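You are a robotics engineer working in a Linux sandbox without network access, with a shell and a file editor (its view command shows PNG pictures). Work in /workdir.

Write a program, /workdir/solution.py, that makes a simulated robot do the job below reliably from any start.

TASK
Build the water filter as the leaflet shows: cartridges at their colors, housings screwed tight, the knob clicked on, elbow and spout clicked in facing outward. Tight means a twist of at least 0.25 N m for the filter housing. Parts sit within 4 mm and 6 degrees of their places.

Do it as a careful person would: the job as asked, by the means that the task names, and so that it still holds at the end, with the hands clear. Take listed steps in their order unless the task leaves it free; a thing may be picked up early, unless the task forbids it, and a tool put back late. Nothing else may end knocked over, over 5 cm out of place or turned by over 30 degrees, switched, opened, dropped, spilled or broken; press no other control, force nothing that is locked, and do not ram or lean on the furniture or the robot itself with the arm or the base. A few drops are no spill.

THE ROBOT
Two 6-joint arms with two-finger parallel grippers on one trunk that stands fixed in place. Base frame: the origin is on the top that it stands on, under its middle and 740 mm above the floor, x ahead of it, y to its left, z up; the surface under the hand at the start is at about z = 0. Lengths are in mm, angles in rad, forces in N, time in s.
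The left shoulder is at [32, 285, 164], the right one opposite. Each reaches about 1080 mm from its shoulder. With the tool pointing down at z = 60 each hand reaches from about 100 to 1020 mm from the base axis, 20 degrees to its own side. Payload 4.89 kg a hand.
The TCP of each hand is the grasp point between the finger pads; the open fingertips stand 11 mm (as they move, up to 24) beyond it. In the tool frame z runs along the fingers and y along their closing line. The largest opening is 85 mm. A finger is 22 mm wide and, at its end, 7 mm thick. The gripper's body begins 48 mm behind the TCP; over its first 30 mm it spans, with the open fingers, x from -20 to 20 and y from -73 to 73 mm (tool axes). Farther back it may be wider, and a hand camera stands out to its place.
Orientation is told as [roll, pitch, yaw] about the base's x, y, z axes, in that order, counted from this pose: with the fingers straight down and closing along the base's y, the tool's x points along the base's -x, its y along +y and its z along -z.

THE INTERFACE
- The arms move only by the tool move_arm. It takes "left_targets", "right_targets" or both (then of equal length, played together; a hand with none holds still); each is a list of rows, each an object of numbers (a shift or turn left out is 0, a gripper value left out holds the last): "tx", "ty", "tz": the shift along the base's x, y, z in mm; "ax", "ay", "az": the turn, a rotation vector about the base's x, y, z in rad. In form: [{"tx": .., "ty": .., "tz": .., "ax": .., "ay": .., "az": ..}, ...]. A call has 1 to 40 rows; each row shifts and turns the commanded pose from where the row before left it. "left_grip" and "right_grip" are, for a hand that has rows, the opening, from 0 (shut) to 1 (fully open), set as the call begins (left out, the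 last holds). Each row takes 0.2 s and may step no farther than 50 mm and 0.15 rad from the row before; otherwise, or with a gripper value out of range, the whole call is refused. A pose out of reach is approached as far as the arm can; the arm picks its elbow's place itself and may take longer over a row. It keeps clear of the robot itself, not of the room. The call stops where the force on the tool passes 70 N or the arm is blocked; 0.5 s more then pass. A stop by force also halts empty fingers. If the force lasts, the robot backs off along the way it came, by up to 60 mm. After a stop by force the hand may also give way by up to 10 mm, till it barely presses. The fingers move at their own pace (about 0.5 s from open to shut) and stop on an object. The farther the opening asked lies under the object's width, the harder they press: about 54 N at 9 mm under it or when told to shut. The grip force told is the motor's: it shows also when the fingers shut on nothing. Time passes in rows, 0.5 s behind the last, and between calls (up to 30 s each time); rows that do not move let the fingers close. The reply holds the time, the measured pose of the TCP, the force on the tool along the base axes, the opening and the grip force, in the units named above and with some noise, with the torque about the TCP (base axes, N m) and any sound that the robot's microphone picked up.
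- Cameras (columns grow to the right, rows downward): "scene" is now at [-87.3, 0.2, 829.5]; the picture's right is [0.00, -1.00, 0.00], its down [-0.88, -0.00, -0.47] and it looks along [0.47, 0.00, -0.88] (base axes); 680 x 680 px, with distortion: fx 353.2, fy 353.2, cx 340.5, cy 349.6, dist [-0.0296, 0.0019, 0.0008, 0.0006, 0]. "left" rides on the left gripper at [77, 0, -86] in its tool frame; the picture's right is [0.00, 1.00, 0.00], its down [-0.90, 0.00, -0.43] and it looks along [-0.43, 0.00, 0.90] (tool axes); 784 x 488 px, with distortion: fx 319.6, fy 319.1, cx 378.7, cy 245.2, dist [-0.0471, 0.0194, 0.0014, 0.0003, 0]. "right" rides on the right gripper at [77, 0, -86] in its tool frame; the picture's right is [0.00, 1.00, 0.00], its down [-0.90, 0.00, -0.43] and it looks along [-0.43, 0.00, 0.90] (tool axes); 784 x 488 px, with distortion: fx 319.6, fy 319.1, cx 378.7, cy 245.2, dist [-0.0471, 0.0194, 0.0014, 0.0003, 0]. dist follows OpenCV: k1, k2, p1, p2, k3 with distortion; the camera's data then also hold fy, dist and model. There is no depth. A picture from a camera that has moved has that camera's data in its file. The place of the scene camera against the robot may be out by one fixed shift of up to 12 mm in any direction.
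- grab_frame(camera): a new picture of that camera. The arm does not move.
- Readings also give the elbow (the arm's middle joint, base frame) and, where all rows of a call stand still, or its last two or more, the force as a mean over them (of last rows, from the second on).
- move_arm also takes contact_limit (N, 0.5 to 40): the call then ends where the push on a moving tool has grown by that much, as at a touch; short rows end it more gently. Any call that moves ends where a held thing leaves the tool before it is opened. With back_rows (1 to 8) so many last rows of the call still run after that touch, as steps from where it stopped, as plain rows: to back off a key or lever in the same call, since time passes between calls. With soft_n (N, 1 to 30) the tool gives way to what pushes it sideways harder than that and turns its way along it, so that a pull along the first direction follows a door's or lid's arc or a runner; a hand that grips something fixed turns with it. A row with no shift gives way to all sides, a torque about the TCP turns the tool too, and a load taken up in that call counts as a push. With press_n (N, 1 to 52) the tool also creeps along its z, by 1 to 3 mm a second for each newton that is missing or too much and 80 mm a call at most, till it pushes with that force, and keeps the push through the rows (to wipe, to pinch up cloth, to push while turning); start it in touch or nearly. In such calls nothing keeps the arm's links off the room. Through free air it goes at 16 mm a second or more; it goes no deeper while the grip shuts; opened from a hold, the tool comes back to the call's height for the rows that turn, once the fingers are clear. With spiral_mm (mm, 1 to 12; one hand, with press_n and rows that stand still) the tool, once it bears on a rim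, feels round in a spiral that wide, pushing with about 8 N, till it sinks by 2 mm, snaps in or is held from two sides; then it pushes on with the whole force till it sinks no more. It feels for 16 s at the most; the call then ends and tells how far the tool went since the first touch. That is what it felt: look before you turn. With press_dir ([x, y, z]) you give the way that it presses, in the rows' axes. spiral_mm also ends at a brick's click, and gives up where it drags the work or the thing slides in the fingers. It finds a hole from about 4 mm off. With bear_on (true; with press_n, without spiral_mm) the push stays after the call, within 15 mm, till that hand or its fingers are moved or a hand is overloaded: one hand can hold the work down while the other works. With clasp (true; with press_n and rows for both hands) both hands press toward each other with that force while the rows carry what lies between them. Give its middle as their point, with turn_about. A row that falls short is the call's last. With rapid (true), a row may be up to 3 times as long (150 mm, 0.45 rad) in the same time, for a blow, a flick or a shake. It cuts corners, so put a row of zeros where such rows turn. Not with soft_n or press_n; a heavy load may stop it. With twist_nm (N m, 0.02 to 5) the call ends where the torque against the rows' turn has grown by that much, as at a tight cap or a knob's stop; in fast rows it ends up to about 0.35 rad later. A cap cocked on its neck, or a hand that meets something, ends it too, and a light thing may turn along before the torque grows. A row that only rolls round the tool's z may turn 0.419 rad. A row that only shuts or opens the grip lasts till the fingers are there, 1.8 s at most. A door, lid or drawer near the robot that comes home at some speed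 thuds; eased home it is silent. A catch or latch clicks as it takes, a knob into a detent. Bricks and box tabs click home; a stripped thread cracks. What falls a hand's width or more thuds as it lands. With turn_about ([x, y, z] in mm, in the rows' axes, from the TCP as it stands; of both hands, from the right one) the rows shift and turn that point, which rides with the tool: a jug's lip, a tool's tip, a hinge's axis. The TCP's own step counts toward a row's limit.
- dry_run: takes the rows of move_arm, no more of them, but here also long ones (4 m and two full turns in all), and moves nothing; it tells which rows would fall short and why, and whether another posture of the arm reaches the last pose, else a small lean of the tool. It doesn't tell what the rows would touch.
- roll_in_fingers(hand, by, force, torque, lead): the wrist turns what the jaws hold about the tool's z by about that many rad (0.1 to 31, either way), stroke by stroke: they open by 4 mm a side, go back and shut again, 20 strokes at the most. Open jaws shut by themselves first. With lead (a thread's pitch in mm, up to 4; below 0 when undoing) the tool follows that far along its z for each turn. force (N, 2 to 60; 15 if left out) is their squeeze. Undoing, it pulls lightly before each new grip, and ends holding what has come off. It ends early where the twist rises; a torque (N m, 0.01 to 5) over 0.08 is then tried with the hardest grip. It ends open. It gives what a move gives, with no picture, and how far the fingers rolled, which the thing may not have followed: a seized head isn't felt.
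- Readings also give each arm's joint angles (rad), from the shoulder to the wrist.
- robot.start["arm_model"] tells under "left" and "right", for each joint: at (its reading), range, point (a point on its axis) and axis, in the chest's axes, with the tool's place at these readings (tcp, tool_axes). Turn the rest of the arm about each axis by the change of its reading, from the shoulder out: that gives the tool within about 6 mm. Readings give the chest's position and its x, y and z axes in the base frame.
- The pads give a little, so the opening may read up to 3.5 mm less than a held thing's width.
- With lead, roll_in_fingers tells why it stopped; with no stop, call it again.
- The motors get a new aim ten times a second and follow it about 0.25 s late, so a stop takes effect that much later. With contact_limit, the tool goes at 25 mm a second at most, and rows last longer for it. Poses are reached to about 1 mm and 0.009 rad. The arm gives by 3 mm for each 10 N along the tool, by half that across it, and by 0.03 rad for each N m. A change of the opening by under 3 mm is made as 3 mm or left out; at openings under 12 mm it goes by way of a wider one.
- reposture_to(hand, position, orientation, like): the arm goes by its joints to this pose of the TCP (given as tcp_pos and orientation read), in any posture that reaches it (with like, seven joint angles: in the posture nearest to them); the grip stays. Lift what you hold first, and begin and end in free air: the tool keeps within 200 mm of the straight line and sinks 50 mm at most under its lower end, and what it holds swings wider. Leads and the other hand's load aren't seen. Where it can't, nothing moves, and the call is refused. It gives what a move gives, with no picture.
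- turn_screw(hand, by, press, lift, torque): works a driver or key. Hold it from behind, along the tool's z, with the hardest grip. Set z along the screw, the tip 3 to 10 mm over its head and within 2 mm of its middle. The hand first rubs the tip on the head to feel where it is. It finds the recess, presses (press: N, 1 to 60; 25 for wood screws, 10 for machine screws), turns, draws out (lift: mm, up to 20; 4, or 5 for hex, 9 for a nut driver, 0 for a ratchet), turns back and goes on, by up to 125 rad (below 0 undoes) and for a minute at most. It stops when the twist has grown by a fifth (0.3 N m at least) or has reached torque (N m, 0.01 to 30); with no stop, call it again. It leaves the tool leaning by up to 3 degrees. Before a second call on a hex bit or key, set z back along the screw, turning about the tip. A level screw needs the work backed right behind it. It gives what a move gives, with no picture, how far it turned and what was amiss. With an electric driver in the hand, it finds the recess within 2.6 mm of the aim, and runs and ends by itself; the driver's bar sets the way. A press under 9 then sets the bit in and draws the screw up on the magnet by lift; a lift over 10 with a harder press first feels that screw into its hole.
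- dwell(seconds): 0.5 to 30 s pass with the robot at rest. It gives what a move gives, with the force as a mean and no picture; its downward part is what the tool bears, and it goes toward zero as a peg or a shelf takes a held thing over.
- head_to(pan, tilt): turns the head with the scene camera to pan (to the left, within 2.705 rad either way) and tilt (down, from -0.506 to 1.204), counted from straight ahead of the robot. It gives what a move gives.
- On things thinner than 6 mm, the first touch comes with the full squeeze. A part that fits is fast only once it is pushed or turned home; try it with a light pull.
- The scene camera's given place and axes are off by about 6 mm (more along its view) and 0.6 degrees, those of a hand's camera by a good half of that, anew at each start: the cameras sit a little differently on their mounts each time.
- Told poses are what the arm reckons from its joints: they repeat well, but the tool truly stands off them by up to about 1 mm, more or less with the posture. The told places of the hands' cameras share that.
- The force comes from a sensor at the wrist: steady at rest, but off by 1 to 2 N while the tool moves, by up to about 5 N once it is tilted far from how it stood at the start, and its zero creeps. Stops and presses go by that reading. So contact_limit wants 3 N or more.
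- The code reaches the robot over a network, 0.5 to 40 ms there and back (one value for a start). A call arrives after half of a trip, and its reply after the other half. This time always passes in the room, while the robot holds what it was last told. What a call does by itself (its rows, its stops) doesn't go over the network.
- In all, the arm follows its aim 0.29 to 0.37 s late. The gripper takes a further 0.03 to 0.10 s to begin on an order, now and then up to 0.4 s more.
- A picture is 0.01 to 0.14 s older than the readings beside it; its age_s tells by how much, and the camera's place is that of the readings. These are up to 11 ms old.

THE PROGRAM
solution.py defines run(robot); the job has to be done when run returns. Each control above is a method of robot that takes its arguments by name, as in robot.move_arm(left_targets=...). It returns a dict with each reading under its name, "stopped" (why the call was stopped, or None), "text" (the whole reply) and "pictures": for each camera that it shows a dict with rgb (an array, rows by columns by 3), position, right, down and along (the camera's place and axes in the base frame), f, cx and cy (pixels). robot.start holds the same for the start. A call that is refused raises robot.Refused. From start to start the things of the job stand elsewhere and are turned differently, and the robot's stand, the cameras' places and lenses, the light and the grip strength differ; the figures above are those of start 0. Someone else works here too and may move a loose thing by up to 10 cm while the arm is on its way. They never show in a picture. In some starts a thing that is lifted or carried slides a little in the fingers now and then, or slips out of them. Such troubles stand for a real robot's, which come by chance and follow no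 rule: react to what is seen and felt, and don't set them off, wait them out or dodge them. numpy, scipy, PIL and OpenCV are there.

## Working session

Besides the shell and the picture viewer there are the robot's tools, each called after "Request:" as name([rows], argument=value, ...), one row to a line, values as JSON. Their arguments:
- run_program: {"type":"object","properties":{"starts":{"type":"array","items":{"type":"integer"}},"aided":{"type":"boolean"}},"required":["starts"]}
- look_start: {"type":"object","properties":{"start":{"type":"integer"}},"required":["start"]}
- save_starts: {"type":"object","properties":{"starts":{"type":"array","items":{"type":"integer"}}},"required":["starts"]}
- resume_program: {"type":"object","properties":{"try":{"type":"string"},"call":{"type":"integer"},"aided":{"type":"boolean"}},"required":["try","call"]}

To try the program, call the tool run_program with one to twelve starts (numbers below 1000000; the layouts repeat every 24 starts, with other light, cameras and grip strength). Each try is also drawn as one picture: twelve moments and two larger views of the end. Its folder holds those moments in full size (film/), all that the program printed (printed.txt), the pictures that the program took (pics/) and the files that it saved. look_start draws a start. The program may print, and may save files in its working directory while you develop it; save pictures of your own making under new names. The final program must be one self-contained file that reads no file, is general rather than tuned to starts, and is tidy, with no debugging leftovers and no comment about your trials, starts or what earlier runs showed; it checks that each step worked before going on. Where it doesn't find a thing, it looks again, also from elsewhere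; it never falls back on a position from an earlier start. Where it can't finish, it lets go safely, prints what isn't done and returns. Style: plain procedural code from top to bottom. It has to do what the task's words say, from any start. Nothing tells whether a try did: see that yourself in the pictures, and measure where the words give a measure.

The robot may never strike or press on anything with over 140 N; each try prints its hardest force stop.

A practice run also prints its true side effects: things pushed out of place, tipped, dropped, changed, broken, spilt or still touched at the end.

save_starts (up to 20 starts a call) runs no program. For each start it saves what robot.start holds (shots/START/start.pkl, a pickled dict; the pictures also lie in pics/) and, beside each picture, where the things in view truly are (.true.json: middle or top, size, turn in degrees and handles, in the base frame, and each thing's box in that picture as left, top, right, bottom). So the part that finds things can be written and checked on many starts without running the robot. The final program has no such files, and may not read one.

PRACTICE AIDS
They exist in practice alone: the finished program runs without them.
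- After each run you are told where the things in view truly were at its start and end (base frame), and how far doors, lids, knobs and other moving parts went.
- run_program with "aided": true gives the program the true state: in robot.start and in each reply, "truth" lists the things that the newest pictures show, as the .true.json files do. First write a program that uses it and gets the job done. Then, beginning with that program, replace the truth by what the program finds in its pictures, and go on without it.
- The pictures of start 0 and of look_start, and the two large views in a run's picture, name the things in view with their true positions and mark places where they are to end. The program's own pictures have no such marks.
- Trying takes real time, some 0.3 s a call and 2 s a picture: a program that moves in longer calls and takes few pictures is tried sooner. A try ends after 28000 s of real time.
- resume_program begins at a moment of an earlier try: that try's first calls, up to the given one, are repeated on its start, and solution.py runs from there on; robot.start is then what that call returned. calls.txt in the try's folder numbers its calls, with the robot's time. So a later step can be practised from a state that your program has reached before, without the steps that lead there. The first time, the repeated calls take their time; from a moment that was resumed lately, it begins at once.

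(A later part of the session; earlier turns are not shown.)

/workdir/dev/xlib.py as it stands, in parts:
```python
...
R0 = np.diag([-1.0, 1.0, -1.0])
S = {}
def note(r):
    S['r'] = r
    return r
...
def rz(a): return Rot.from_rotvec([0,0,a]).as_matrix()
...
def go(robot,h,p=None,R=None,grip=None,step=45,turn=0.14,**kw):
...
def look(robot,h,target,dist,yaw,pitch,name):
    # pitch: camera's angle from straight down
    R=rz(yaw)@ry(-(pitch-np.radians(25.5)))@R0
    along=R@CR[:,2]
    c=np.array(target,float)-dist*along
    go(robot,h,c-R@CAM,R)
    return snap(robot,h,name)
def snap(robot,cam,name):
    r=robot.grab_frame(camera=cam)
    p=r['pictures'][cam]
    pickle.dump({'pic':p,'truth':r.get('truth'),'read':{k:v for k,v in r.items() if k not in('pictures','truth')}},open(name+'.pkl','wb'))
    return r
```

```bash
cd /workdir; ls -R runs/004_start0 | head -100; head -c 6000 runs/004_start0/printed.txt | tail -c 3500; cat runs/004_start0/calls.txt | head -8
```

```text
runs/004_start0:
base0.pkl
base1.pkl
base2.pkl
calls.txt
cart0.pkl
elb0.pkl
film
film.png
hous0.pkl
hous1.pkl
knob0.pkl
leaf0.pkl
leaf1.pkl
leaf2.pkl
leaf3.pkl
leaf4.pkl
pics
printed.txt
ring0.pkl
solution.py
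spout0.pkl

runs/004_start0/film:
00_0s.png
01_6s.png
02_6s.png
03_13s.png
04_18s.png
05_18s.png
06_23s.png
07_23s.png
08_28s.png
09_34s.png
10_34s.png
11_39s.png

runs/004_start0/pics:
000_left.json
000_left.png
000_right.json
000_right.png
000_scene.json
000_scene.png
003_left.json
003_left.png
005_left.json
005_left.png
008_left.json
008_left.png
010_left.json
010_left.png
012_left.json
012_left.png
016_left.json
016_left.png
018_left.json
018_left.png
022_left.json
022_left.png
026_left.json
026_left.png
028_left.json
028_left.png
031_left.json
031_left.png
035_right.json
035_right.png
037_right.json
037_right.png
039_right.json
039_right.png
041_right.json
041_right.png
ic_attributes__', '__str__', '__subclasshook__', '__weakref__', '_answer', '_n', 'start']
left go [420. 186. 340.] err [-0.5 -0.3 -0.4] [ 0.   -0.17  0.  ] F [1.1, -0.1, 0.2] w 85.2 q [0.26, -0.201, 0.0, 1.77, 1.571, 1.571, 0.262]
t: 1.3
left_tcp_pos: [419.5, 185.7, 339.6]
left_orientation: [0.0, -0.003, 0.0]
left_force: [1.1, -0.1, 0.2]
left_torque: [0.02, 0.17, -0.01]
left_gripper_width: 85.2
left_finger_force: 0.1
left_joint angles: [0.26, -0.201, 0.0, 1.77, 1.571, 1.571, 0.262]
left_elbow: [-24.0, 434.8, 580.0]
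right_tcp_pos: [660.4, -325.2, 300.2]
right_orientation: [0.0, 0.0, 0.0]
right_force: [0.0, -0.1, -0.4]
right_torque: [0.02, 0.01, -0.01]
right_gripper_width: 85.2
right_finger_force: 0.1
right_joint angles: [-0.066, 0.244, 0.0, 1.415, 1.658, 1.571, -0.066]
right_elbow: [162.8, -419.9, 576.1]
left joints allow a turn about the tool's z of: [3.316, -2.793]
chest position: [0.1, 0.2, 164.1]
chest axes: [[1.0, 0.0001, 0.0], [-0.0001, 1.0, 0.0], [0.0, 0.0, 1.0]]
head pan, tilt: [0.002, 1.082]
dict_keys(['stopped', 'text', 't', 'left_tcp_pos', 'left_orientation', 'left_force', 'left_torque', 'left_gripper_width', 'left_finger_force', 'left_joint angles', 'left_elbow', 'right_tcp_pos', 'right_orientation', 'right_force', 'right_torque', 'right_gripper_width', 'right_finger_force', 'right_joint angles', 'right_elbow', "left joints allow a turn about the tool's z of", 'chest position', 'chest axes', 'head pan, tilt', 'truth', 'pictures']) dict_keys([])
left go [492.33  10.   246.94] err [0.57 0.6  0.46] [0.2  0.31 0.11] F [0.0, -0.4, 0.5] w 85.2 q [0.649, 0.127, 0.0, 1.876, 2.405, 1.864, 0.59]
taken dict_keys(['stopped', 'text', 'taken', 'truth', 'pictures'])
left go [585.15 110.   222.06] err [ 0.65 -0.1  -0.36] [-0.2  -0.21 -0.11] F [0.0, -1.3, 0.1] w 85.2 q [0.382, 0.157, 0.0, 1.936, 2.562, 1.747, 0.339]
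left go [585.15 -90.   222.06] err [-0.55  0.2   0.54] [-0.1  -0.26 -0.05] F [-0.1, -0.4, 0.8] w 85.2 q [0.689, 0.45, 0.0, 1.515, 2.367, 1.881, 0.625]
left go [525.15 -90.   138.06] err [ 0.15 -0.4   0.14] [-0.1   0.14 -0.05] F [0.1, -0.4, 0.4] w 85.2 q [0.75, 0.471, 0.0, 1.723, 2.571, 1.899, 0.686]
left go [525.15 110.   138.06] err [0.35 1.   0.34] [-0.1   0.02  0.12] F [-0.2, -1.1, 0.5] w 85.2 q [0.433, 0.185, 0.0, 2.162, 2.805, 1.772, 0.389]
left go [350. 100. 300.] err [ 0.2  0.  -0.3] [ 0.4  -0.   -0.11] F [-0.2, -0.8, -0.9] w 85.2 q [0.522, -0.185, 0.0, 1.857, 1.67, 1.576, 0.52]
left go [194.54 -10.   211.41] err [ 0.16 -0.5  -0.21] [-0.   -0.1  -0.11] F [1.2, 0.1, 0.8] w 85.2 q [0.819, -0.009, 0.0, 1.908, 1.649, 1.312, 0.785]
left go [177.    95.63 107.39] err [-0.4  -0.93 -0.19] [0.02 0.   0.1 ] F [0.1, -0.6, 0.3] w 85.2 q [0.833, -0.232, 0.0, 2.423, 2.182, 1.576, -0.737]
left go [300. 100. 250.] err [ 0.   0.8 -0.1] [0.13 0.01 0.11] F [0.3, -0.5, -0.2] w 85.2 q [0.585, -0.253, 0.0, 2.039, 1.785, 1.573, -2.032]
left go [323.97  -0.9  117.69] err [-0.27 -0.9  -0.39] [ 0.1  -0.11 -0.16] F [0.9, 0.8, 0.3] w 85.2 q [0.562, 0.319, 0.0, 1.794, 1.613, 1.223, -2.583]
left go [300. 100. 250.] err [-0.2  0.6  0.8] [0.  0.  0.1] F [0.0, -0.2, -0.2] w 85.2 q [0.585, -0.255, 0.0, 2.037, 1.782, 1.571, -0.984]
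left go [364.14 258.   104.45] err [ 0.46 -0.5   0.55] [ 0.11 -0.04 -0.12] F [0.5, -1.1, 0.5] w 85.2 q [0.093, -0.23, 0.0, 2.428, 2.189, 1.571, 0.091]
left go [338.99 237.75  97.35] err [-0.09 -0.35 -0.65] [-0.15 -0.23  0.07] F [0.3, -0.2, 0.6] w 85.2 q [0.449, -0.195, 0.0, 2.574, 2.578, 1.953, 1.091]
left go [362.37 122.   127.391 1.3 s move_arm
2 2.9 s move_arm
3 2.9 s grab_frame
4 4.4 s move_arm
5 4.4 s grab_frame
6 6.2 s move_arm
7 6.2 s grab_frame
8 7.4 s move_arm
```

```bash
cd /workdir; cat > dev/mont.py <<'E'
import sys,pickle,cv2,numpy as np
# usage: mont.py out cols scale rot180 files...
out,cols,scale,rot=sys.argv[1],int(sys.argv[2]),float(sys.argv[3]),int(sys.argv[4])
ims=[]
for f in sys.argv[5:]:
    im=pickle.load(open(f,'rb'))['pic']['rgb'][:,:,::-1].copy() if f.endswith('.pkl') else cv2.imread(f)
    if rot: im=im[::-1,::-1].copy()
    im=cv2.resize(im,None,fx=scale,fy=scale,interpolation=cv2.INTER_CUBIC if scale>1 else cv2.INTER_AREA)
    cv2.putText(im,f.split('/')[-1],(5,18),0,0.55,(0,255,255),1)
    ims.append(im)
H=max(i.shape[0] for i in ims);W=max(i.shape[1] for i in ims)
ims=[cv2.copyMakeBorder(i,0,H-i.shape[0],0,W-i.shape[1],0) for i in ims]
while len(ims)%cols: ims.append(np.zeros_like(ims[0]))
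cv2.imwrite('/workdir/view/'+out+'.png',np.vstack([np.hstack(ims[i:i+cols]) for i in range(0,len(ims),cols)]))
E
R=runs/004_start0; python3 dev/mont.py a 2 1.2 1 $R/leaf1.pkl $R/leaf2.pkl $R/leaf4.pkl $R/leaf3.pkl; python3 dev/mont.py b 2 1.2 1 $R/base0.pkl $R/base1.pkl $R/base2.pkl $R/cart0.pkl;  python3 dev/mont.py c 2 1.2 1 $R/hous0.pkl $R/hous1.pkl $R/elb0.pkl $R/knob0.pkl $R/ring0.pkl $R/spout0.pkl
```

```text
(no output)
```

View /workdir/view/a.png

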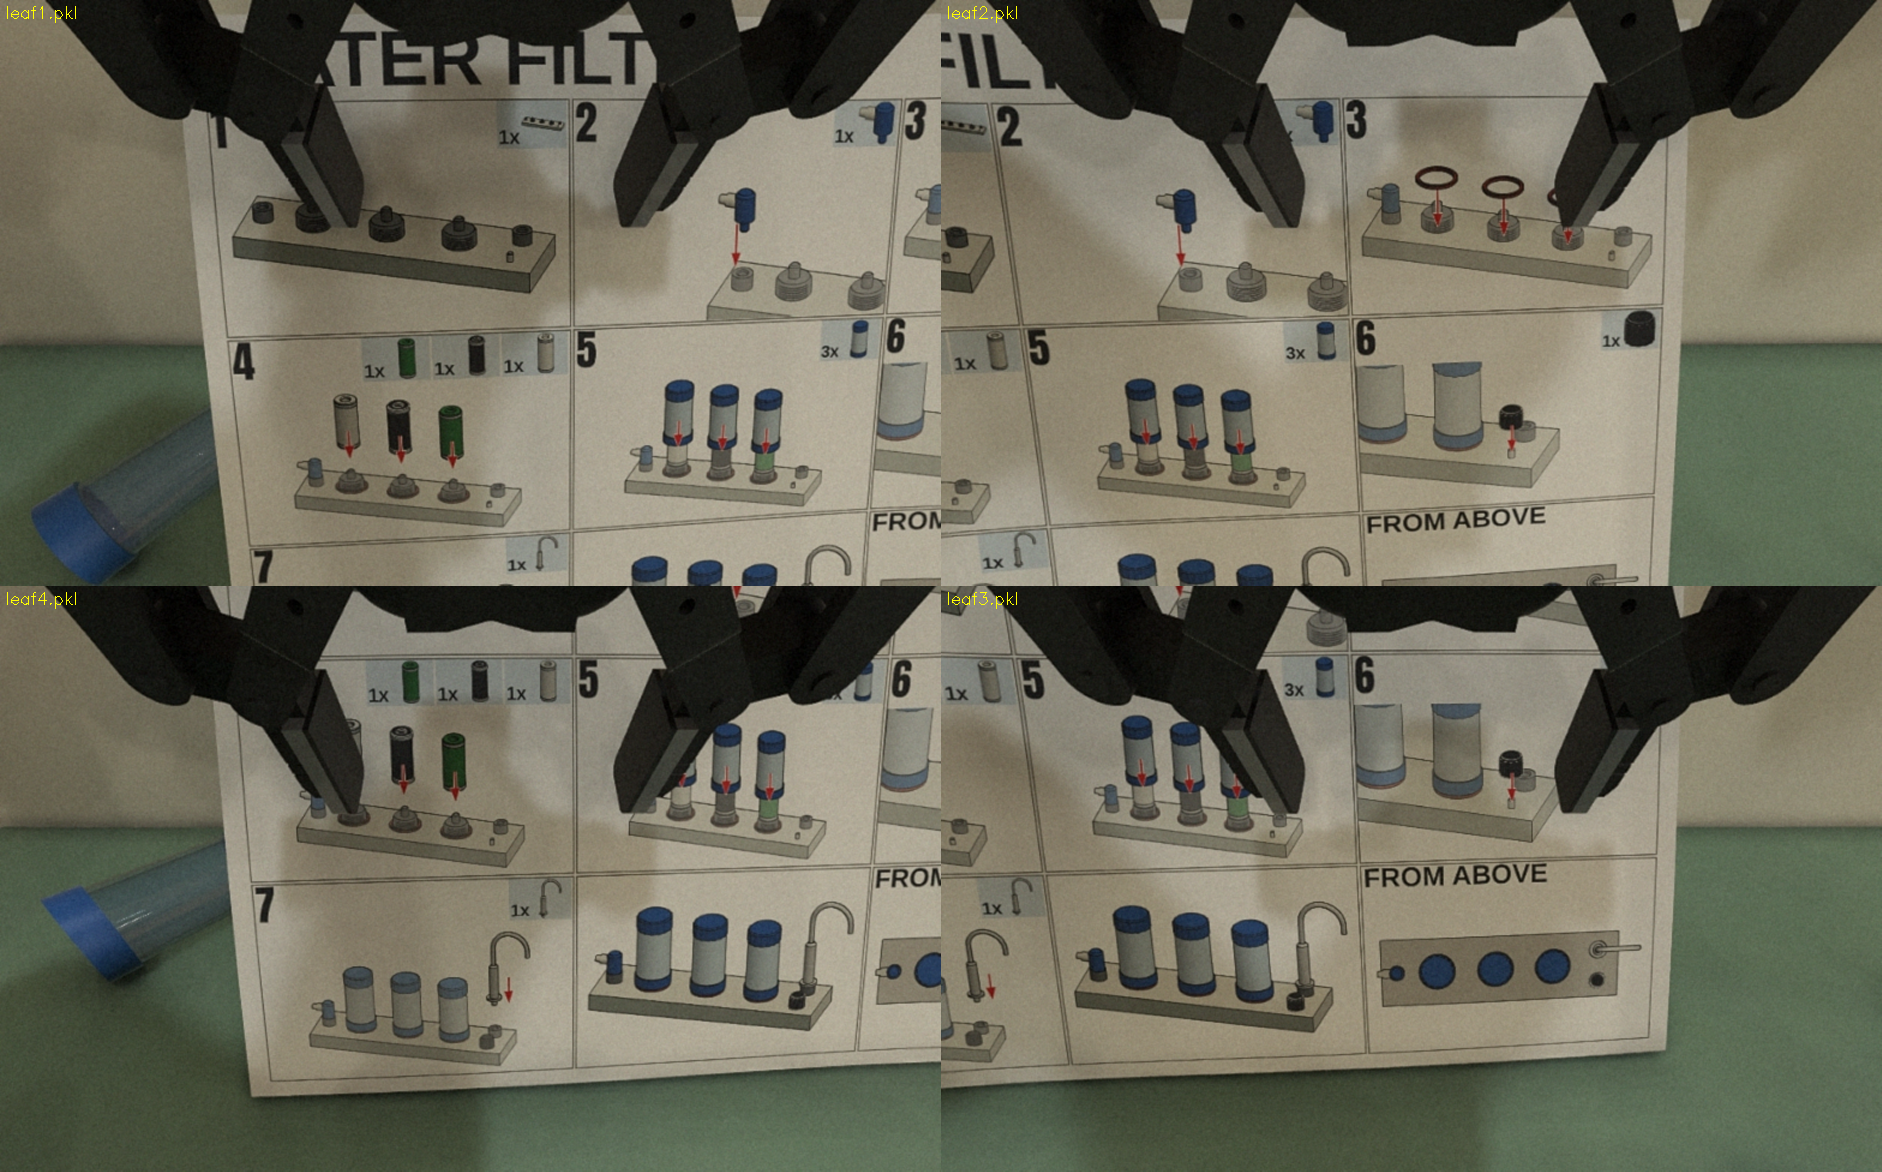

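View /workdir/view/b.png

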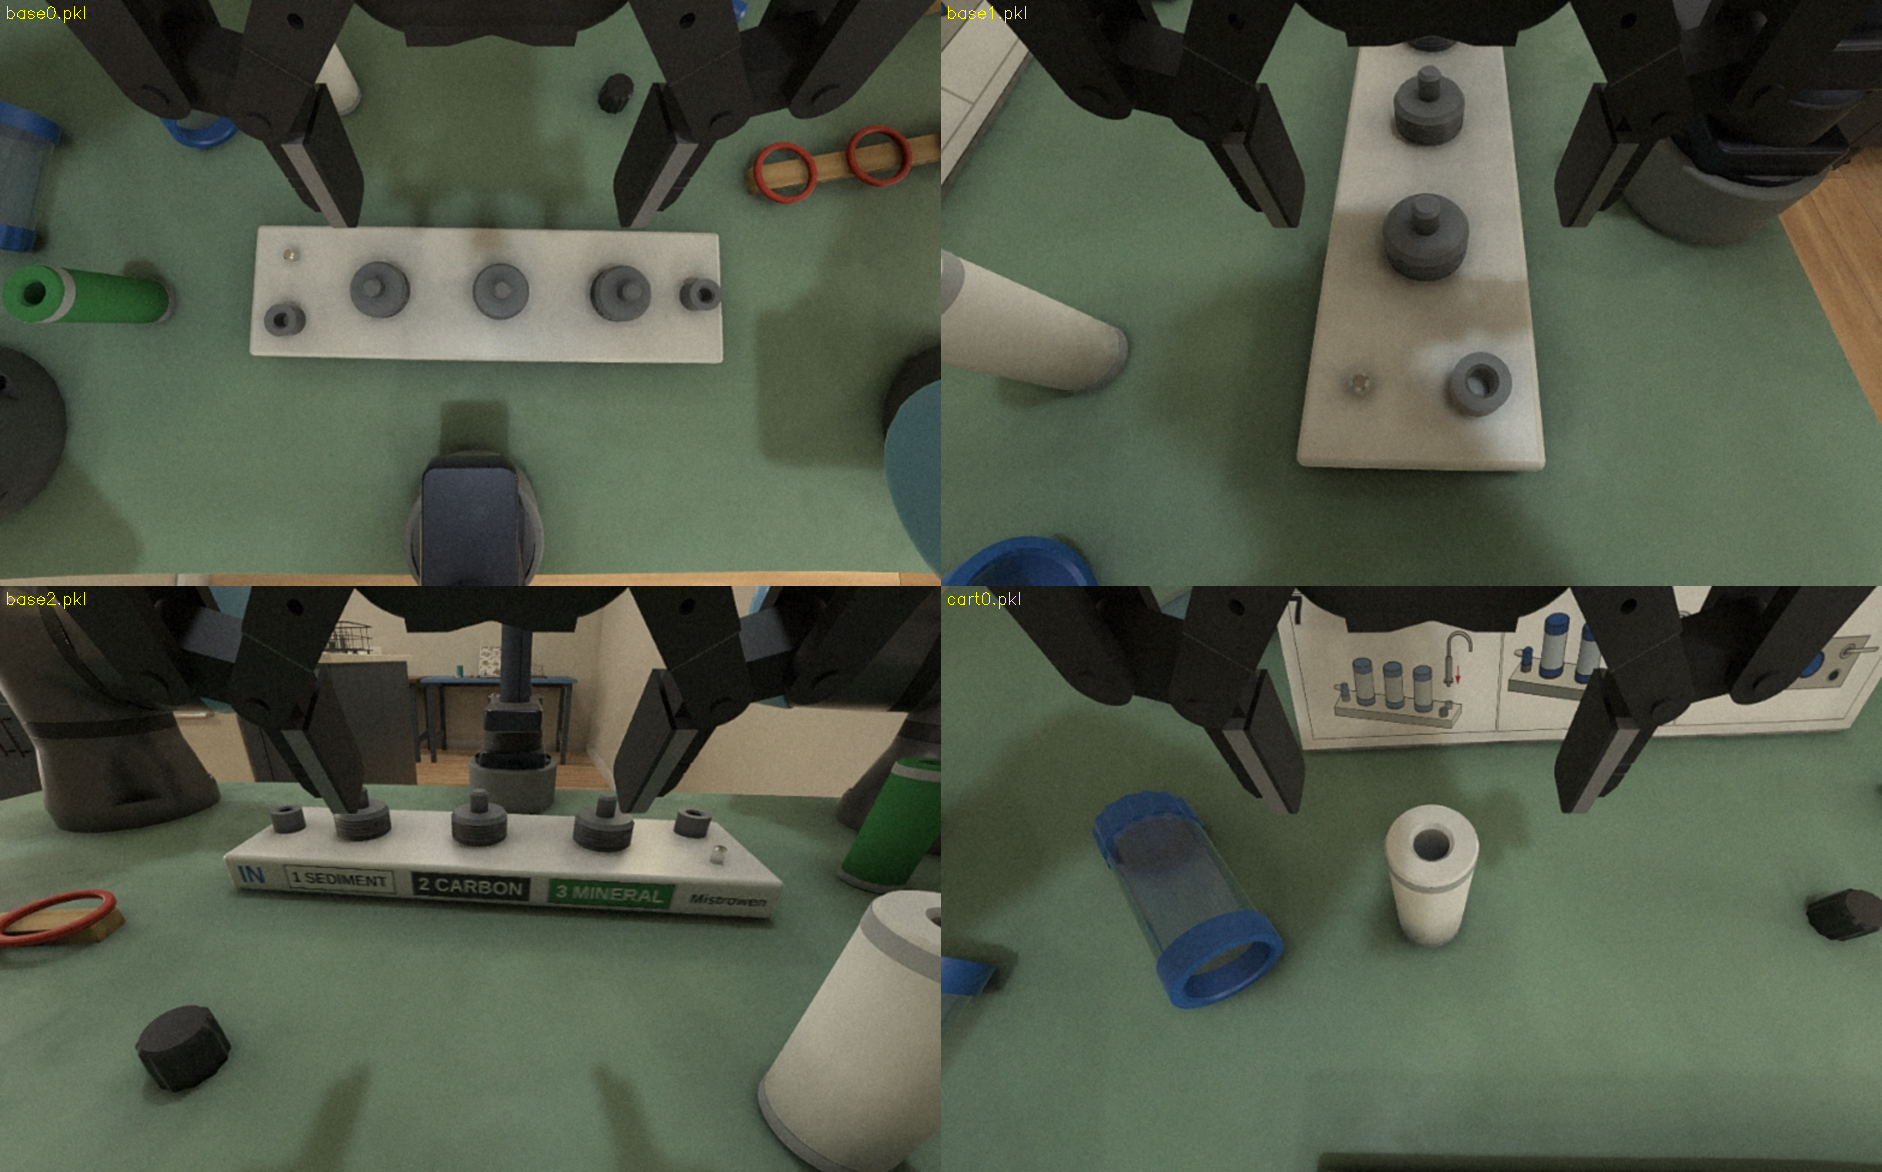

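View /workdir/view/c.png

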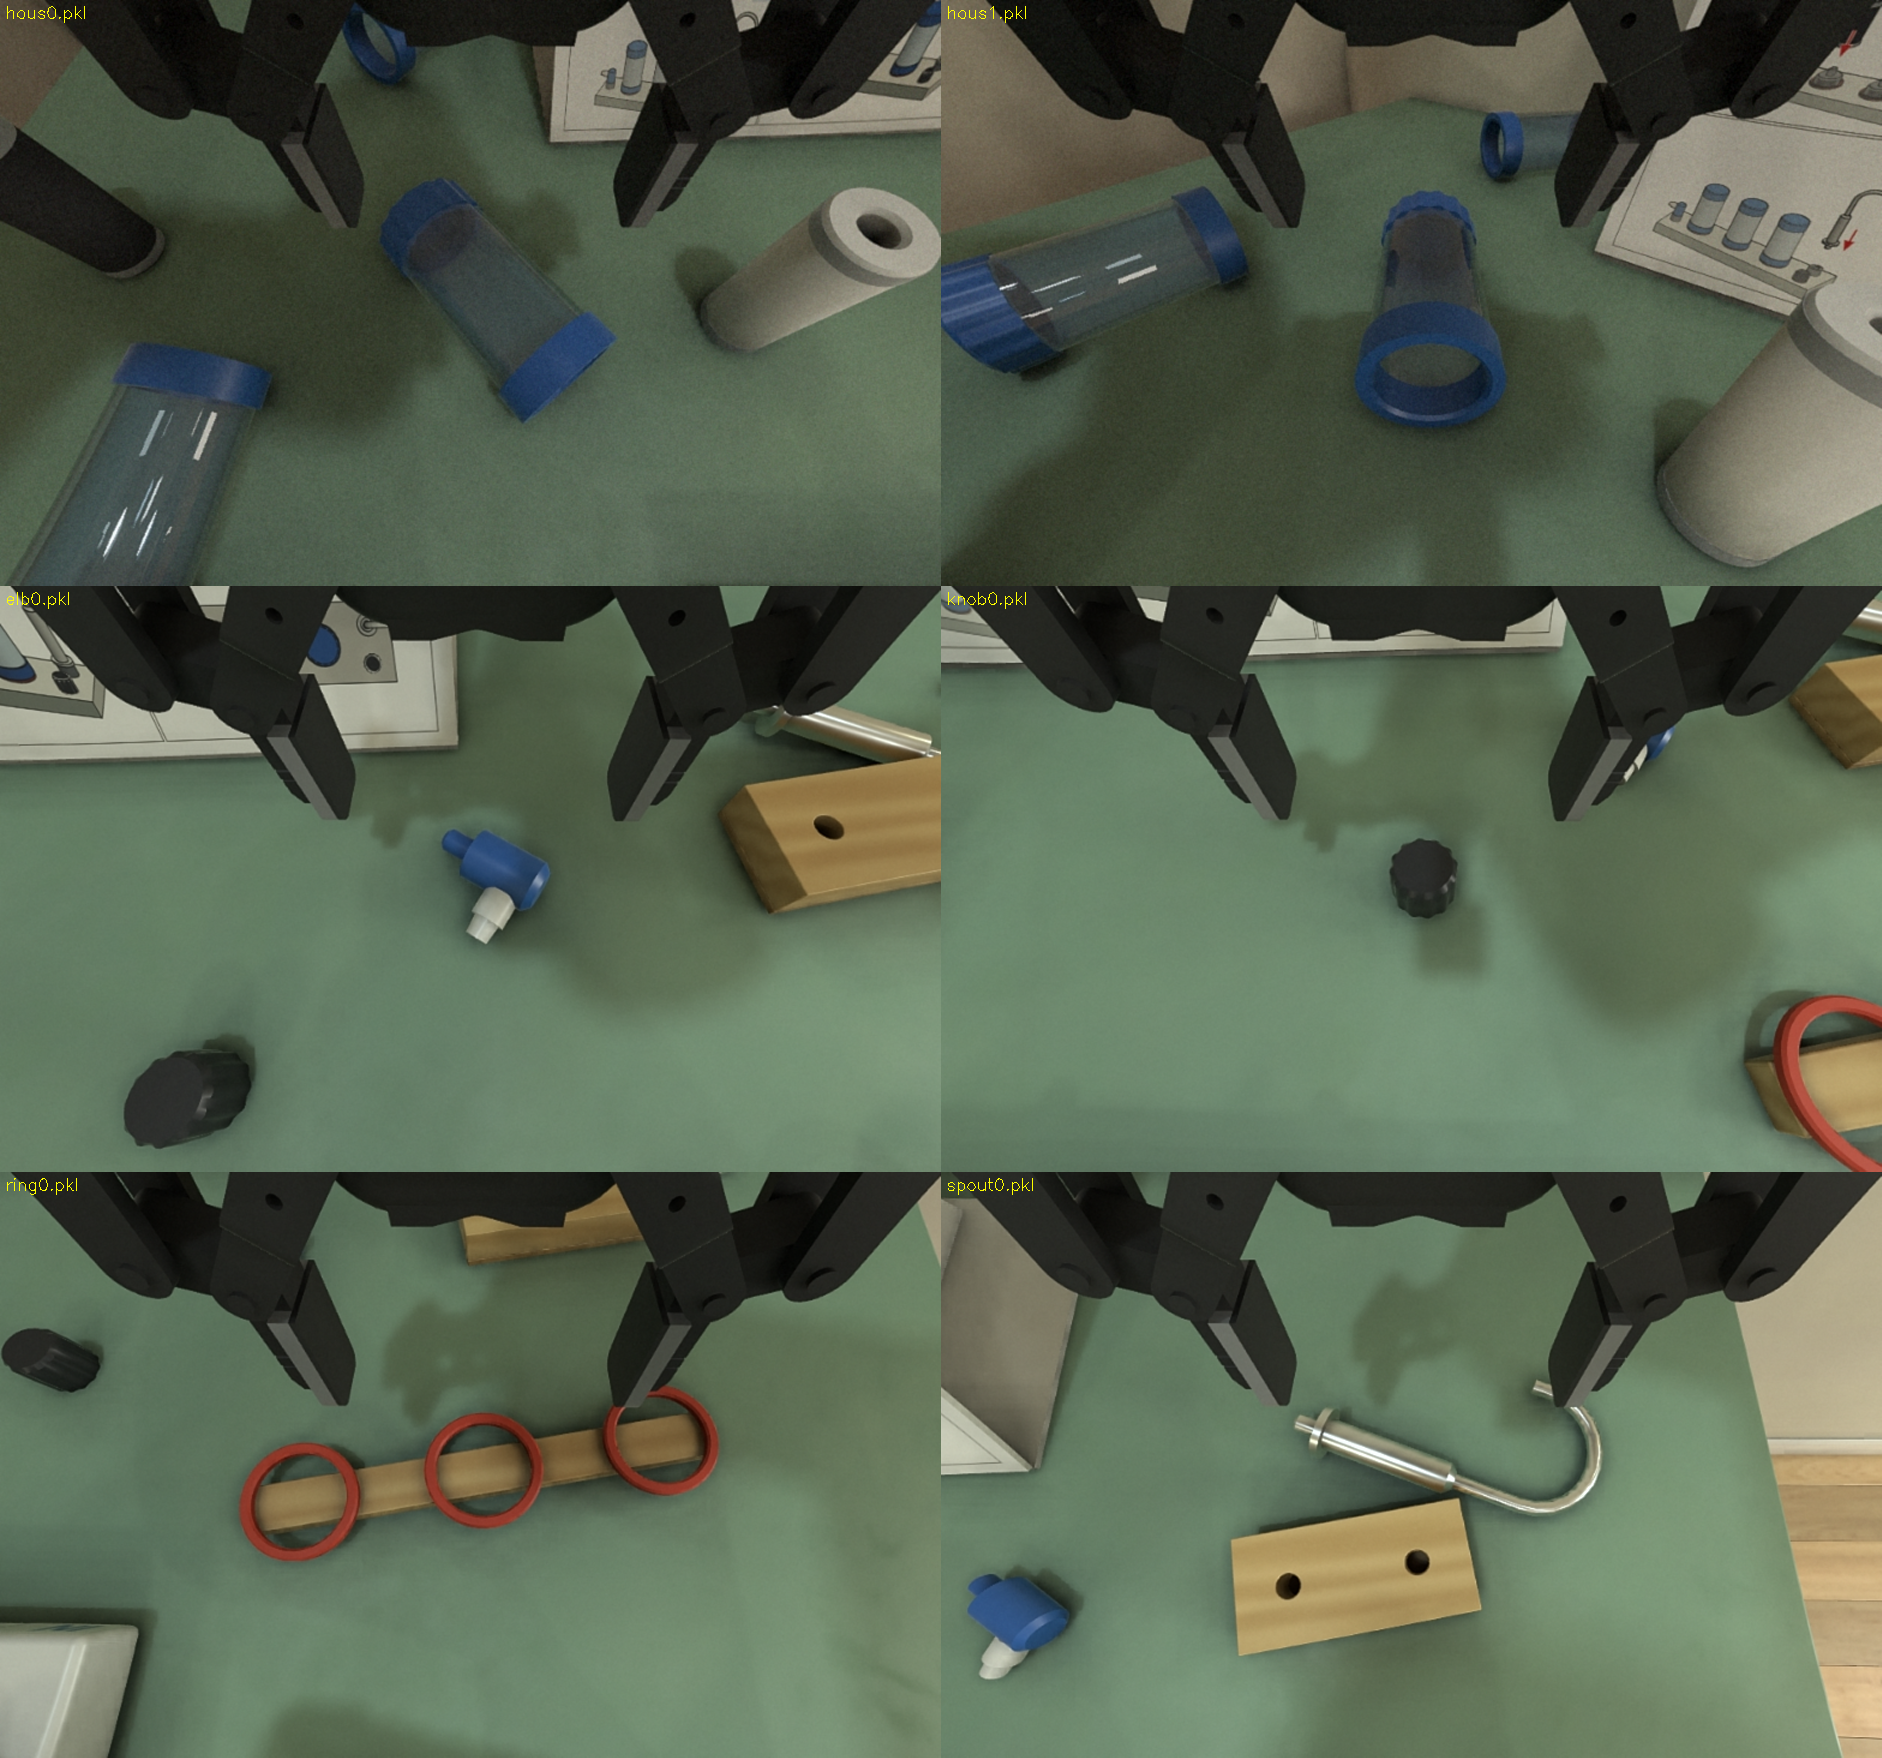

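```bash
cd /workdir; cat > dev/cam.py <<'E'
import numpy as np,cv2,pickle,json
def project(p,P):
    P=np.asarray(P,float)
    d=P-p['position']
    x=d@p['right'];y=d@p['down'];z=d@p['along']
    x=x/z;y=y/z
    k1,k2,p1,p2,k3=p['dist']
    r2=x*x+y*y
    s=1+k1*r2+k2*r2*r2+k3*r2**3
    xd=x*s+2*p1*x*y+p2*(r2+2*x*x); yd=y*s+p1*(r2+2*y*y)+2*p2*x*y
    return np.stack([p['f']*xd+p['cx'],p['fy']*yd+p['cy']],-1)
def ray(p,uv):
    K=np.array([[p['f'],0,p['cx']],[0,p['fy'],p['cy']],[0,0,1]])
    n=cv2.undistortPointsIter(np.asarray(uv,float).reshape(-1,1,2),K,np.asarray(p['dist'],float),None,None,(3,30,1e-9)).reshape(-1,2)
    return n[:,:1]*p['right']+n[:,1:]*p['down']+p['along']
def onz(p,uv,z):
    d=ray(p,uv); return p['position']+d*((z-p['position'][2])/d[:,2])[:,None]
def warp(p,o,u,v,nu,nv):
    a,b=np.meshgrid(np.arange(nu),np.arange(nv))
    P=np.array(o)+a[...,None]*np.array(u)+b[...,None]*np.array(v)
    q=project(p,P).astype(np.float32)
    return cv2.remap(p['rgb'],q[...,0],q[...,1],cv2.INTER_CUBIC)
def start(s): return pickle.load(open(f'/workdir/shots/{s}/start.pkl','rb'))
def truth(s):
    th={}
    for c in ['scene','left','right']:
        for t in json.load(open(f'/workdir/shots/{s}/pics/000_{c}.true.json'))['things']:
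            th[(t['name'],tuple(t['centre']))]=t
    return list(th.values())
E
cat > dev/t1.py <<'E'
import sys; sys.path.insert(0,'/workdir/dev')
from cam import *
ims=[]
for s in range(24):
    p=start(s)['pictures']['scene']
    t=[t for t in truth(s) if 'leaflet' in t['name']][0]
    a=np.radians(t['yaw']); u=np.array([np.cos(a),np.sin(a),0]); n=np.array([-u[1],u[0],0])
    up=n*np.sin(np.radians(35))+np.array([0,0,np.cos(np.radians(35))])
    c=np.array(t['centre'])
    im=warp(p,c-220*u+30*up,u*0.9,-up*0.9,330,130)[:,:,::-1].copy()
    im=np.clip(im*(200/np.percentile(im,90)),0,255).astype(np.uint8)
    cv2.putText(im,str(s),(5,125),0,0.6,(0,0,255),2)
    ims.append(im)
cv2.imwrite('/workdir/view/a.png',np.vstack([np.hstack(ims[i:i+4]) for i in range(0,24,4)]))
E
python3 dev/t1.py
```

```text
(no output)
```

View /workdir/view/a.png

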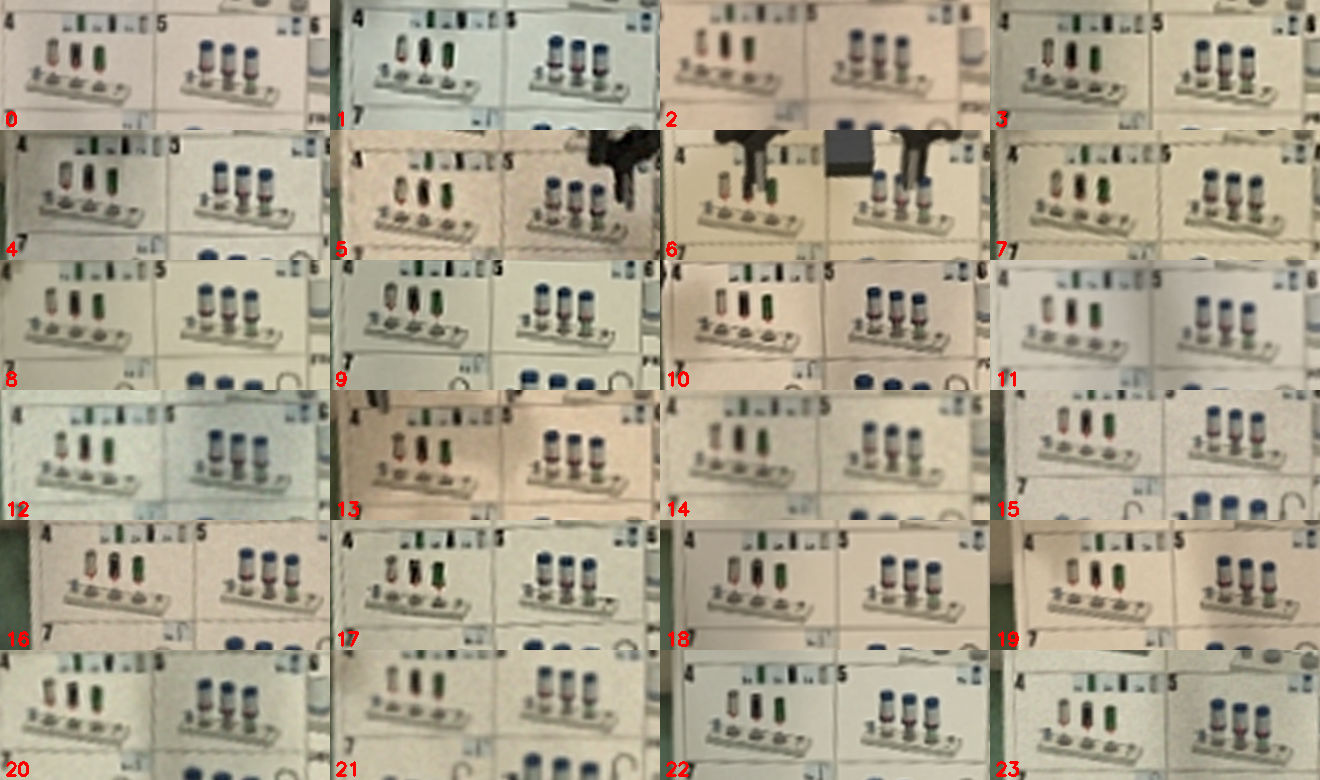

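View /workdir/runs/004_start0/film.png

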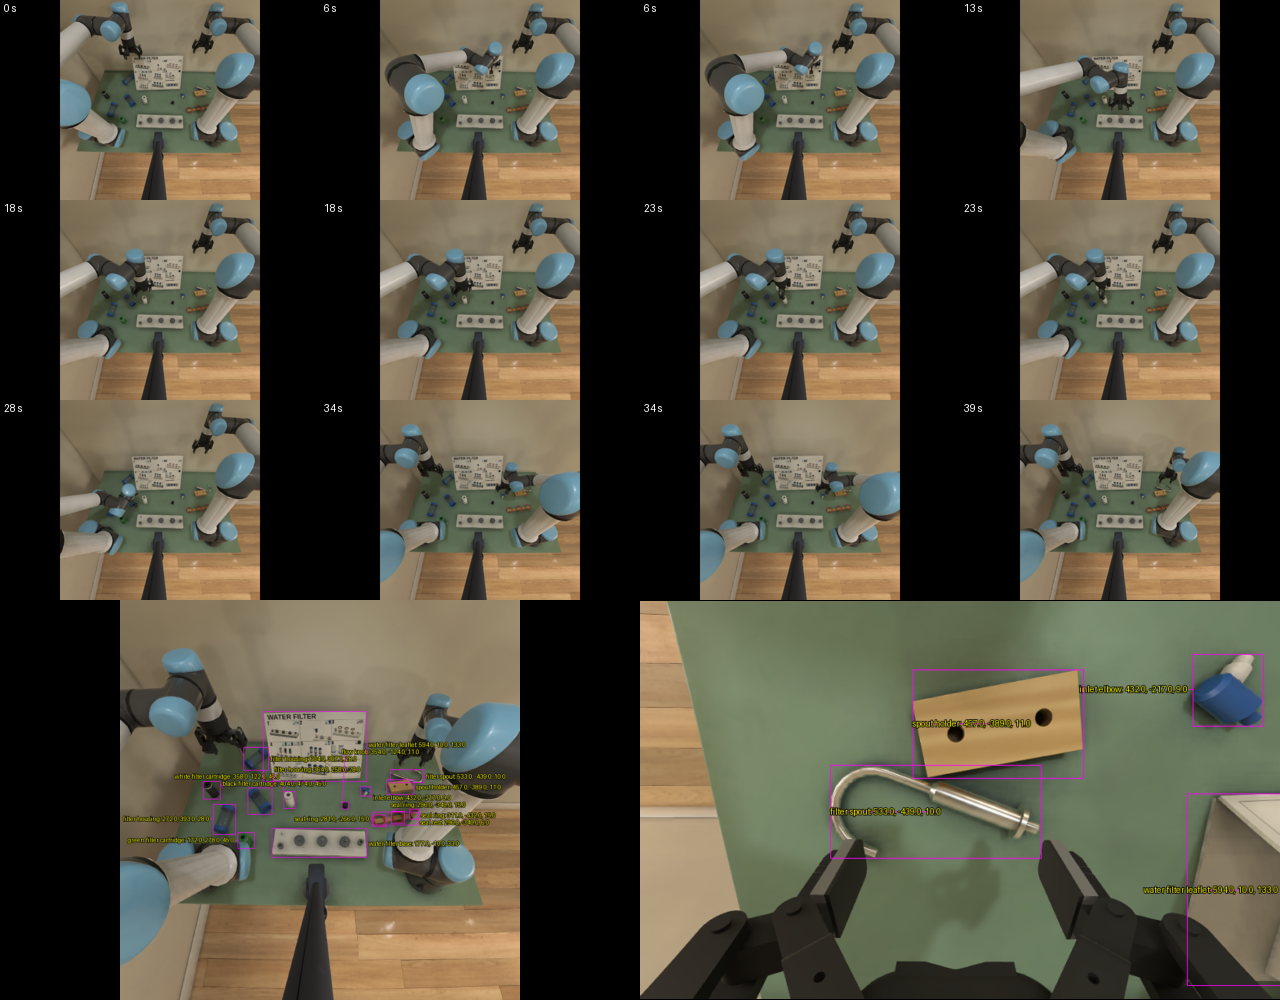

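```bash
cd /workdir; cat > dev/t2.py <<'E'
import sys; sys.path.insert(0,'/workdir/dev')
from cam import *
R='/workdir/runs/004_start0/'
def L(n): return pickle.load(open(R+n+'.pkl','rb'))['pic']
print(pickle.load(open(R+'elb0.pkl','rb'))['truth'])
def grid(im,o0,o1,res,step=10):
    im=np.clip(im[:,:,::-1]*1.4,0,255).astype(np.uint8).copy()
    h,w=im.shape[:2]
    for x in np.arange(np.ceil(o0/step)*step,o0+w*res,step):
        c=int(round((x-o0)/res)); cv2.line(im,(c,0),(c,8),(0,255,255),1); cv2.putText(im,str(int(x)),(c-8,20),0,0.33,(0,255,255),1)
    for y in np.arange(np.floor(o1/step)*step,o1-h*res,-step):
        c=int(round((o1-y)/res)); cv2.line(im,(0,c),(8,c),(0,255,255),1); cv2.putText(im,str(int(y)),(10,c+4),0,0.33,(0,255,255),1)
    return im
res=0.125
# elbow: yaw -32
def top(p,c,yaw,z,w,h,res):
    a=np.radians(yaw);u=np.array([np.cos(a),np.sin(a),0]);v=np.array([-u[1],u[0],0])
    return grid(warp(p,np.array([c[0],c[1],z])-u*w/2+v*h/2,u*res,-v*res,int(w/res),int(h/res)),-w/2,h/2,res)
a=top(L('elb0'),[432,-217],-32-90,10,70,70,0.125)
b=top(L('spout0'),[533,-439],-20-90,10,200,110,0.2)
c=top(L('hous0'),[364,258],39,28,140,80,0.2)
d=top(L('ring0'),[296,-349],-80,14.5,80,80,0.2)
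def pad(i,W): return cv2.copyMakeBorder(i,0,0,0,W-i.shape[1],0)
def padh(i,H): return cv2.copyMakeBorder(i,0,H-i.shape[0],0,0,0)
r1=np.hstack([a,padh(b,560)]); r2=np.hstack([c,d])
cv2.imwrite('/workdir/view/a.png',np.vstack([r1,pad(r2,r1.shape[1])]))
E
python3 dev/t2.py
```

```text
[{'name': 'water filter base', 'centre': [177.0, -10.0, 33.0], 'size': [370.0, 104.0, 65.0], 'yaw': 89.0, 'tilt': 0, 'foot_top_z': [0.0, 65.0]}, {'name': 'seal ring', 'centre': [281.0, -266.0, 15.0], 'size': [54.0, 54.0, 5.0], 'yaw': -80.0, 'tilt': 0, 'foot_top_z': [12.0, 17.0]}, {'name': 'white filter cartridge', 'centre': [358.0, 122.0, 45.0], 'size': [37.0, 37.0, 90.0], 'yaw': 51.0, 'tilt': 0, 'foot_top_z': [0.0, 90.0]}, {'name': 'seal ring', 'centre': [296.0, -349.0, 15.0], 'size': [54.0, 54.0, 5.0], 'yaw': -80.0, 'tilt': 0, 'foot_top_z': [12.0, 17.0]}, {'name': 'black filter cartridge', 'centre': [404.0, 474.0, 45.0], 'size': [37.0, 37.0, 90.0], 'yaw': -133.0, 'tilt': 0, 'foot_top_z': [0.0, 90.0]}, {'name': 'seal ring', 'centre': [311.0, -432.0, 15.0], 'size': [54.0, 54.0, 5.0], 'yaw': -80.0, 'tilt': 0, 'foot_top_z': [12.0, 17.0]}, {'name': 'green filter cartridge', 'centre': [172.0, 278.0, 45.0], 'size': [37.0, 37.0, 90.0], 'yaw': 60.0, 'tilt': 0, 'foot_top_z': [0.0, 90.0]}, {'name': 'filter housing', 'centre': [364.0, 258.0, 28.0], 'size': [56.0, 56.0, 114.0], 'yaw': 39.0, 'tilt': 91, 'foot_top_z': [-1.0, 56.0]}, {'name': 'filter housing', 'centre': [272.0, 393.0, 28.0], 'size': [56.0, 56.0, 114.0], 'yaw': 173.0, 'tilt': 91, 'foot_top_z': [-1.0, 56.0]}, {'name': 'filter housing', 'centre': [604.0, 307.0, 28.0], 'size': [56.0, 56.0, 114.0], 'yaw': -35.0, 'tilt': 91, 'foot_top_z': [-1.0, 56.0]}, {'name': 'inlet elbow', 'centre': [432.0, -217.0, 9.0], 'size': [40.0, 22.0, 45.0], 'yaw': -32.0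, 'tilt': 90, 'foot_top_z': [-5.0, 24.0]}, {'name': 'flow knob', 'centre': [354.0, -124.0, 11.0], 'size': [27.0, 27.0, 22.0], 'yaw': -126.0, 'tilt': 0, 'foot_top_z': [0.0, 22.0]}, {'name': 'filter spout', 'centre': [533.0, -439.0, 10.0], 'size': [84.0, 28.0, 161.0], 'yaw': -20.0, 'tilt': 95, 'foot_top_z': [-12.0, 33.0]}, {'name': 'spout holder', 'centre': [457.0, -389.0, 11.0], 'size': [110.0, 52.0, 22.0], 'yaw': -79.0, 'tilt': 0, 'foot_top_z': [0.0, 22.0]}, {'name': 'seal rest', 'centre': [296.0, -349.0, 6.0], 'size': [220.0, 22.0, 12.0], 'yaw': -80.0, 'tilt': 0, 'foot_top_z': [0.0, 12.0]}, {'name': 'water filter leaflet', 'centre': [594.0, 10.0, 133.0], 'size': [420.0, 193.0, 265.0], 'yaw': -87.0, 'tilt': 0, 'foot_top_z': [0.0, 265.0]}]
```

View /workdir/view/a.png

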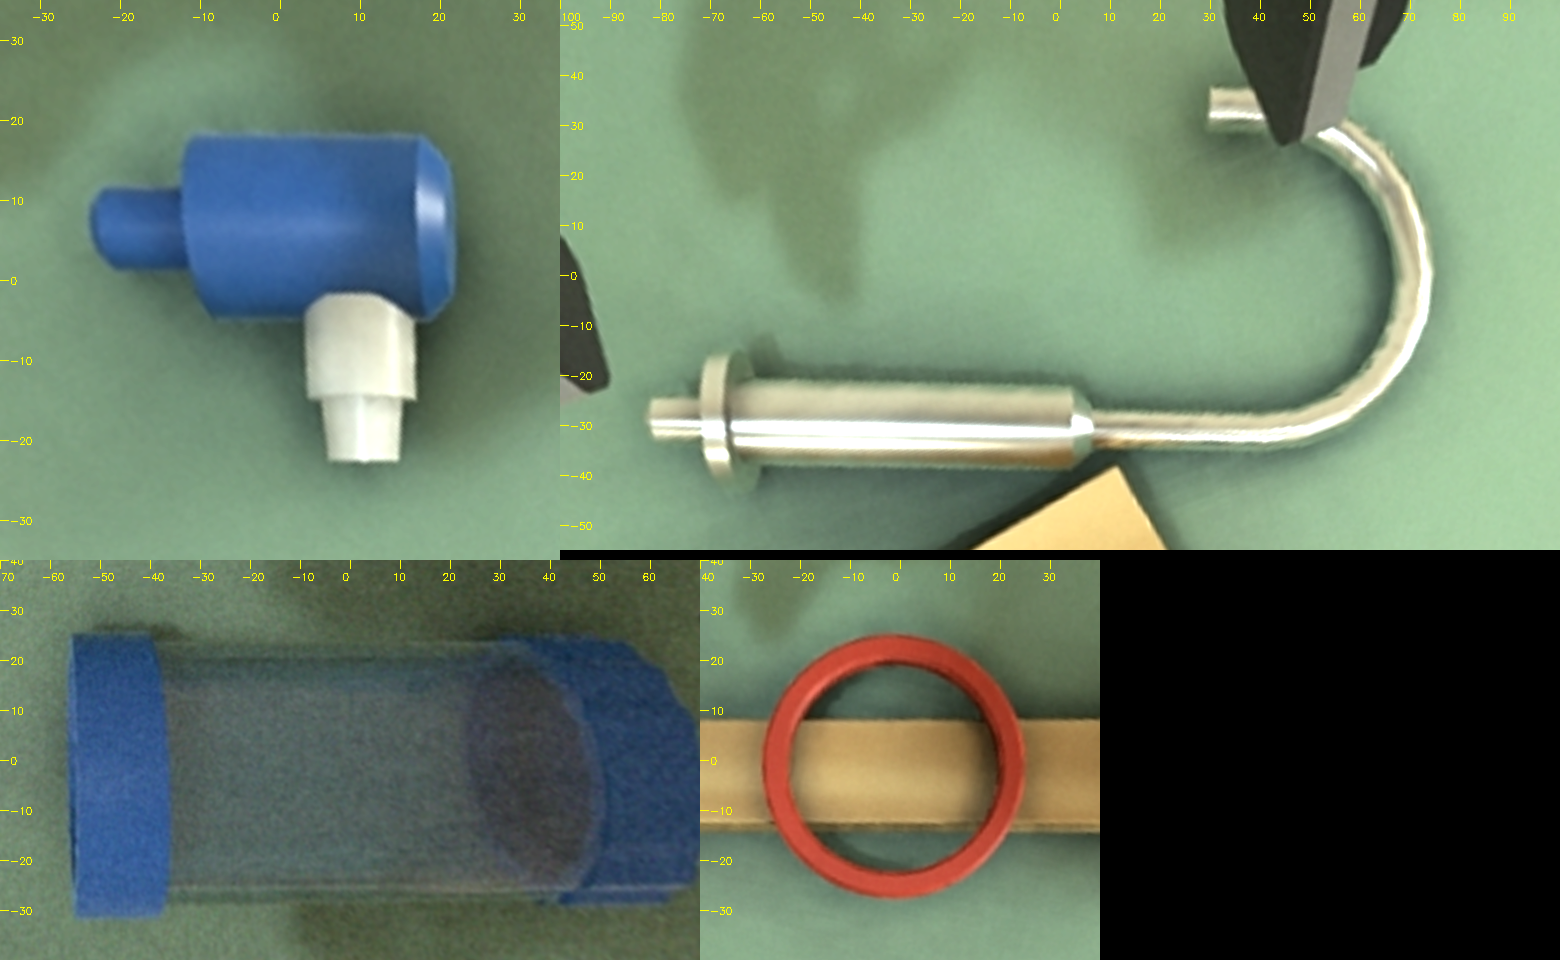

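```bash
cd /workdir; cat > dev/x2.py <<'E'
def run(robot):
    note(robot.start)
    D=np.radians
    go(robot,'left',[450,450,340])
    go(robot,'right',[350,-200,300])
    k=0
    for tgt,dist,yaw,pitch in [([177,-10,40],280,0,10),([177,-60,40],230,90,25),([177,-110,40],170,90,35),([177,-100,40],170,0,25),([177,-140,45],150,-60,30),
        ([177,-10,40],250,170,30),([177,-10,45],170,170,60),([177,110,45],160,150,45),([177,130,45],150,130,20),([177,-130,45],160,160,62)]:
        look(robot,'right',tgt,dist,D(yaw),D(pitch),'b%d'%k) if abs(yaw-(S.get('y',0)))<120 else (go(robot,'right',[300,-80,250],rz(D(60))@R0),look(robot,'right',tgt,dist,D(yaw),D(pitch),'b%d'%k))
        S['y']=yaw;k+=1
    go(robot,'right',[300,-100,250],rz(D(90))@R0)
    look(robot,'right',[358,122,60],170,D(90),D(45),'cart1')
    go(robot,'right',[330,50,250],rz(D(90))@R0)
    look(robot,'right',[364,258,28],190,D(129),D(10),'hous2')
    go(robot,'right',[330,-100,300],rz(D(90))@R0)
    # the other hand from the side and the front
    for nm,yaw in (('side',0),('front',-90)):
        for g in (1,0.66,0.3,0):
            go(robot,'left',[380,200,260],rz(D(yaw))@R0,grip=g)
            go(robot,'left')
            if g==1: look(robot,'right',[380,200,340],330,D(90),D(88),nm+'%d'%(g*100))
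            else: snap(robot,'right',nm+'%d'%(g*100))
            if yaw==0: snap(robot,'left','own%d'%(g*100))
    look(robot,'right',[0,0,300],500,D(150),D(85),'mast')
    r=robot.dry_run(right_targets=[{'tx':-300,'ty':200},{'tz':-50}]); print(r)
    r=robot.dry_run(right_targets=[{'tx':30,'ty':20},{'tz':-50}]); print(r)
E
cat dev/xlib.py dev/x2.py > solution.py
```

```text
(no output)
```

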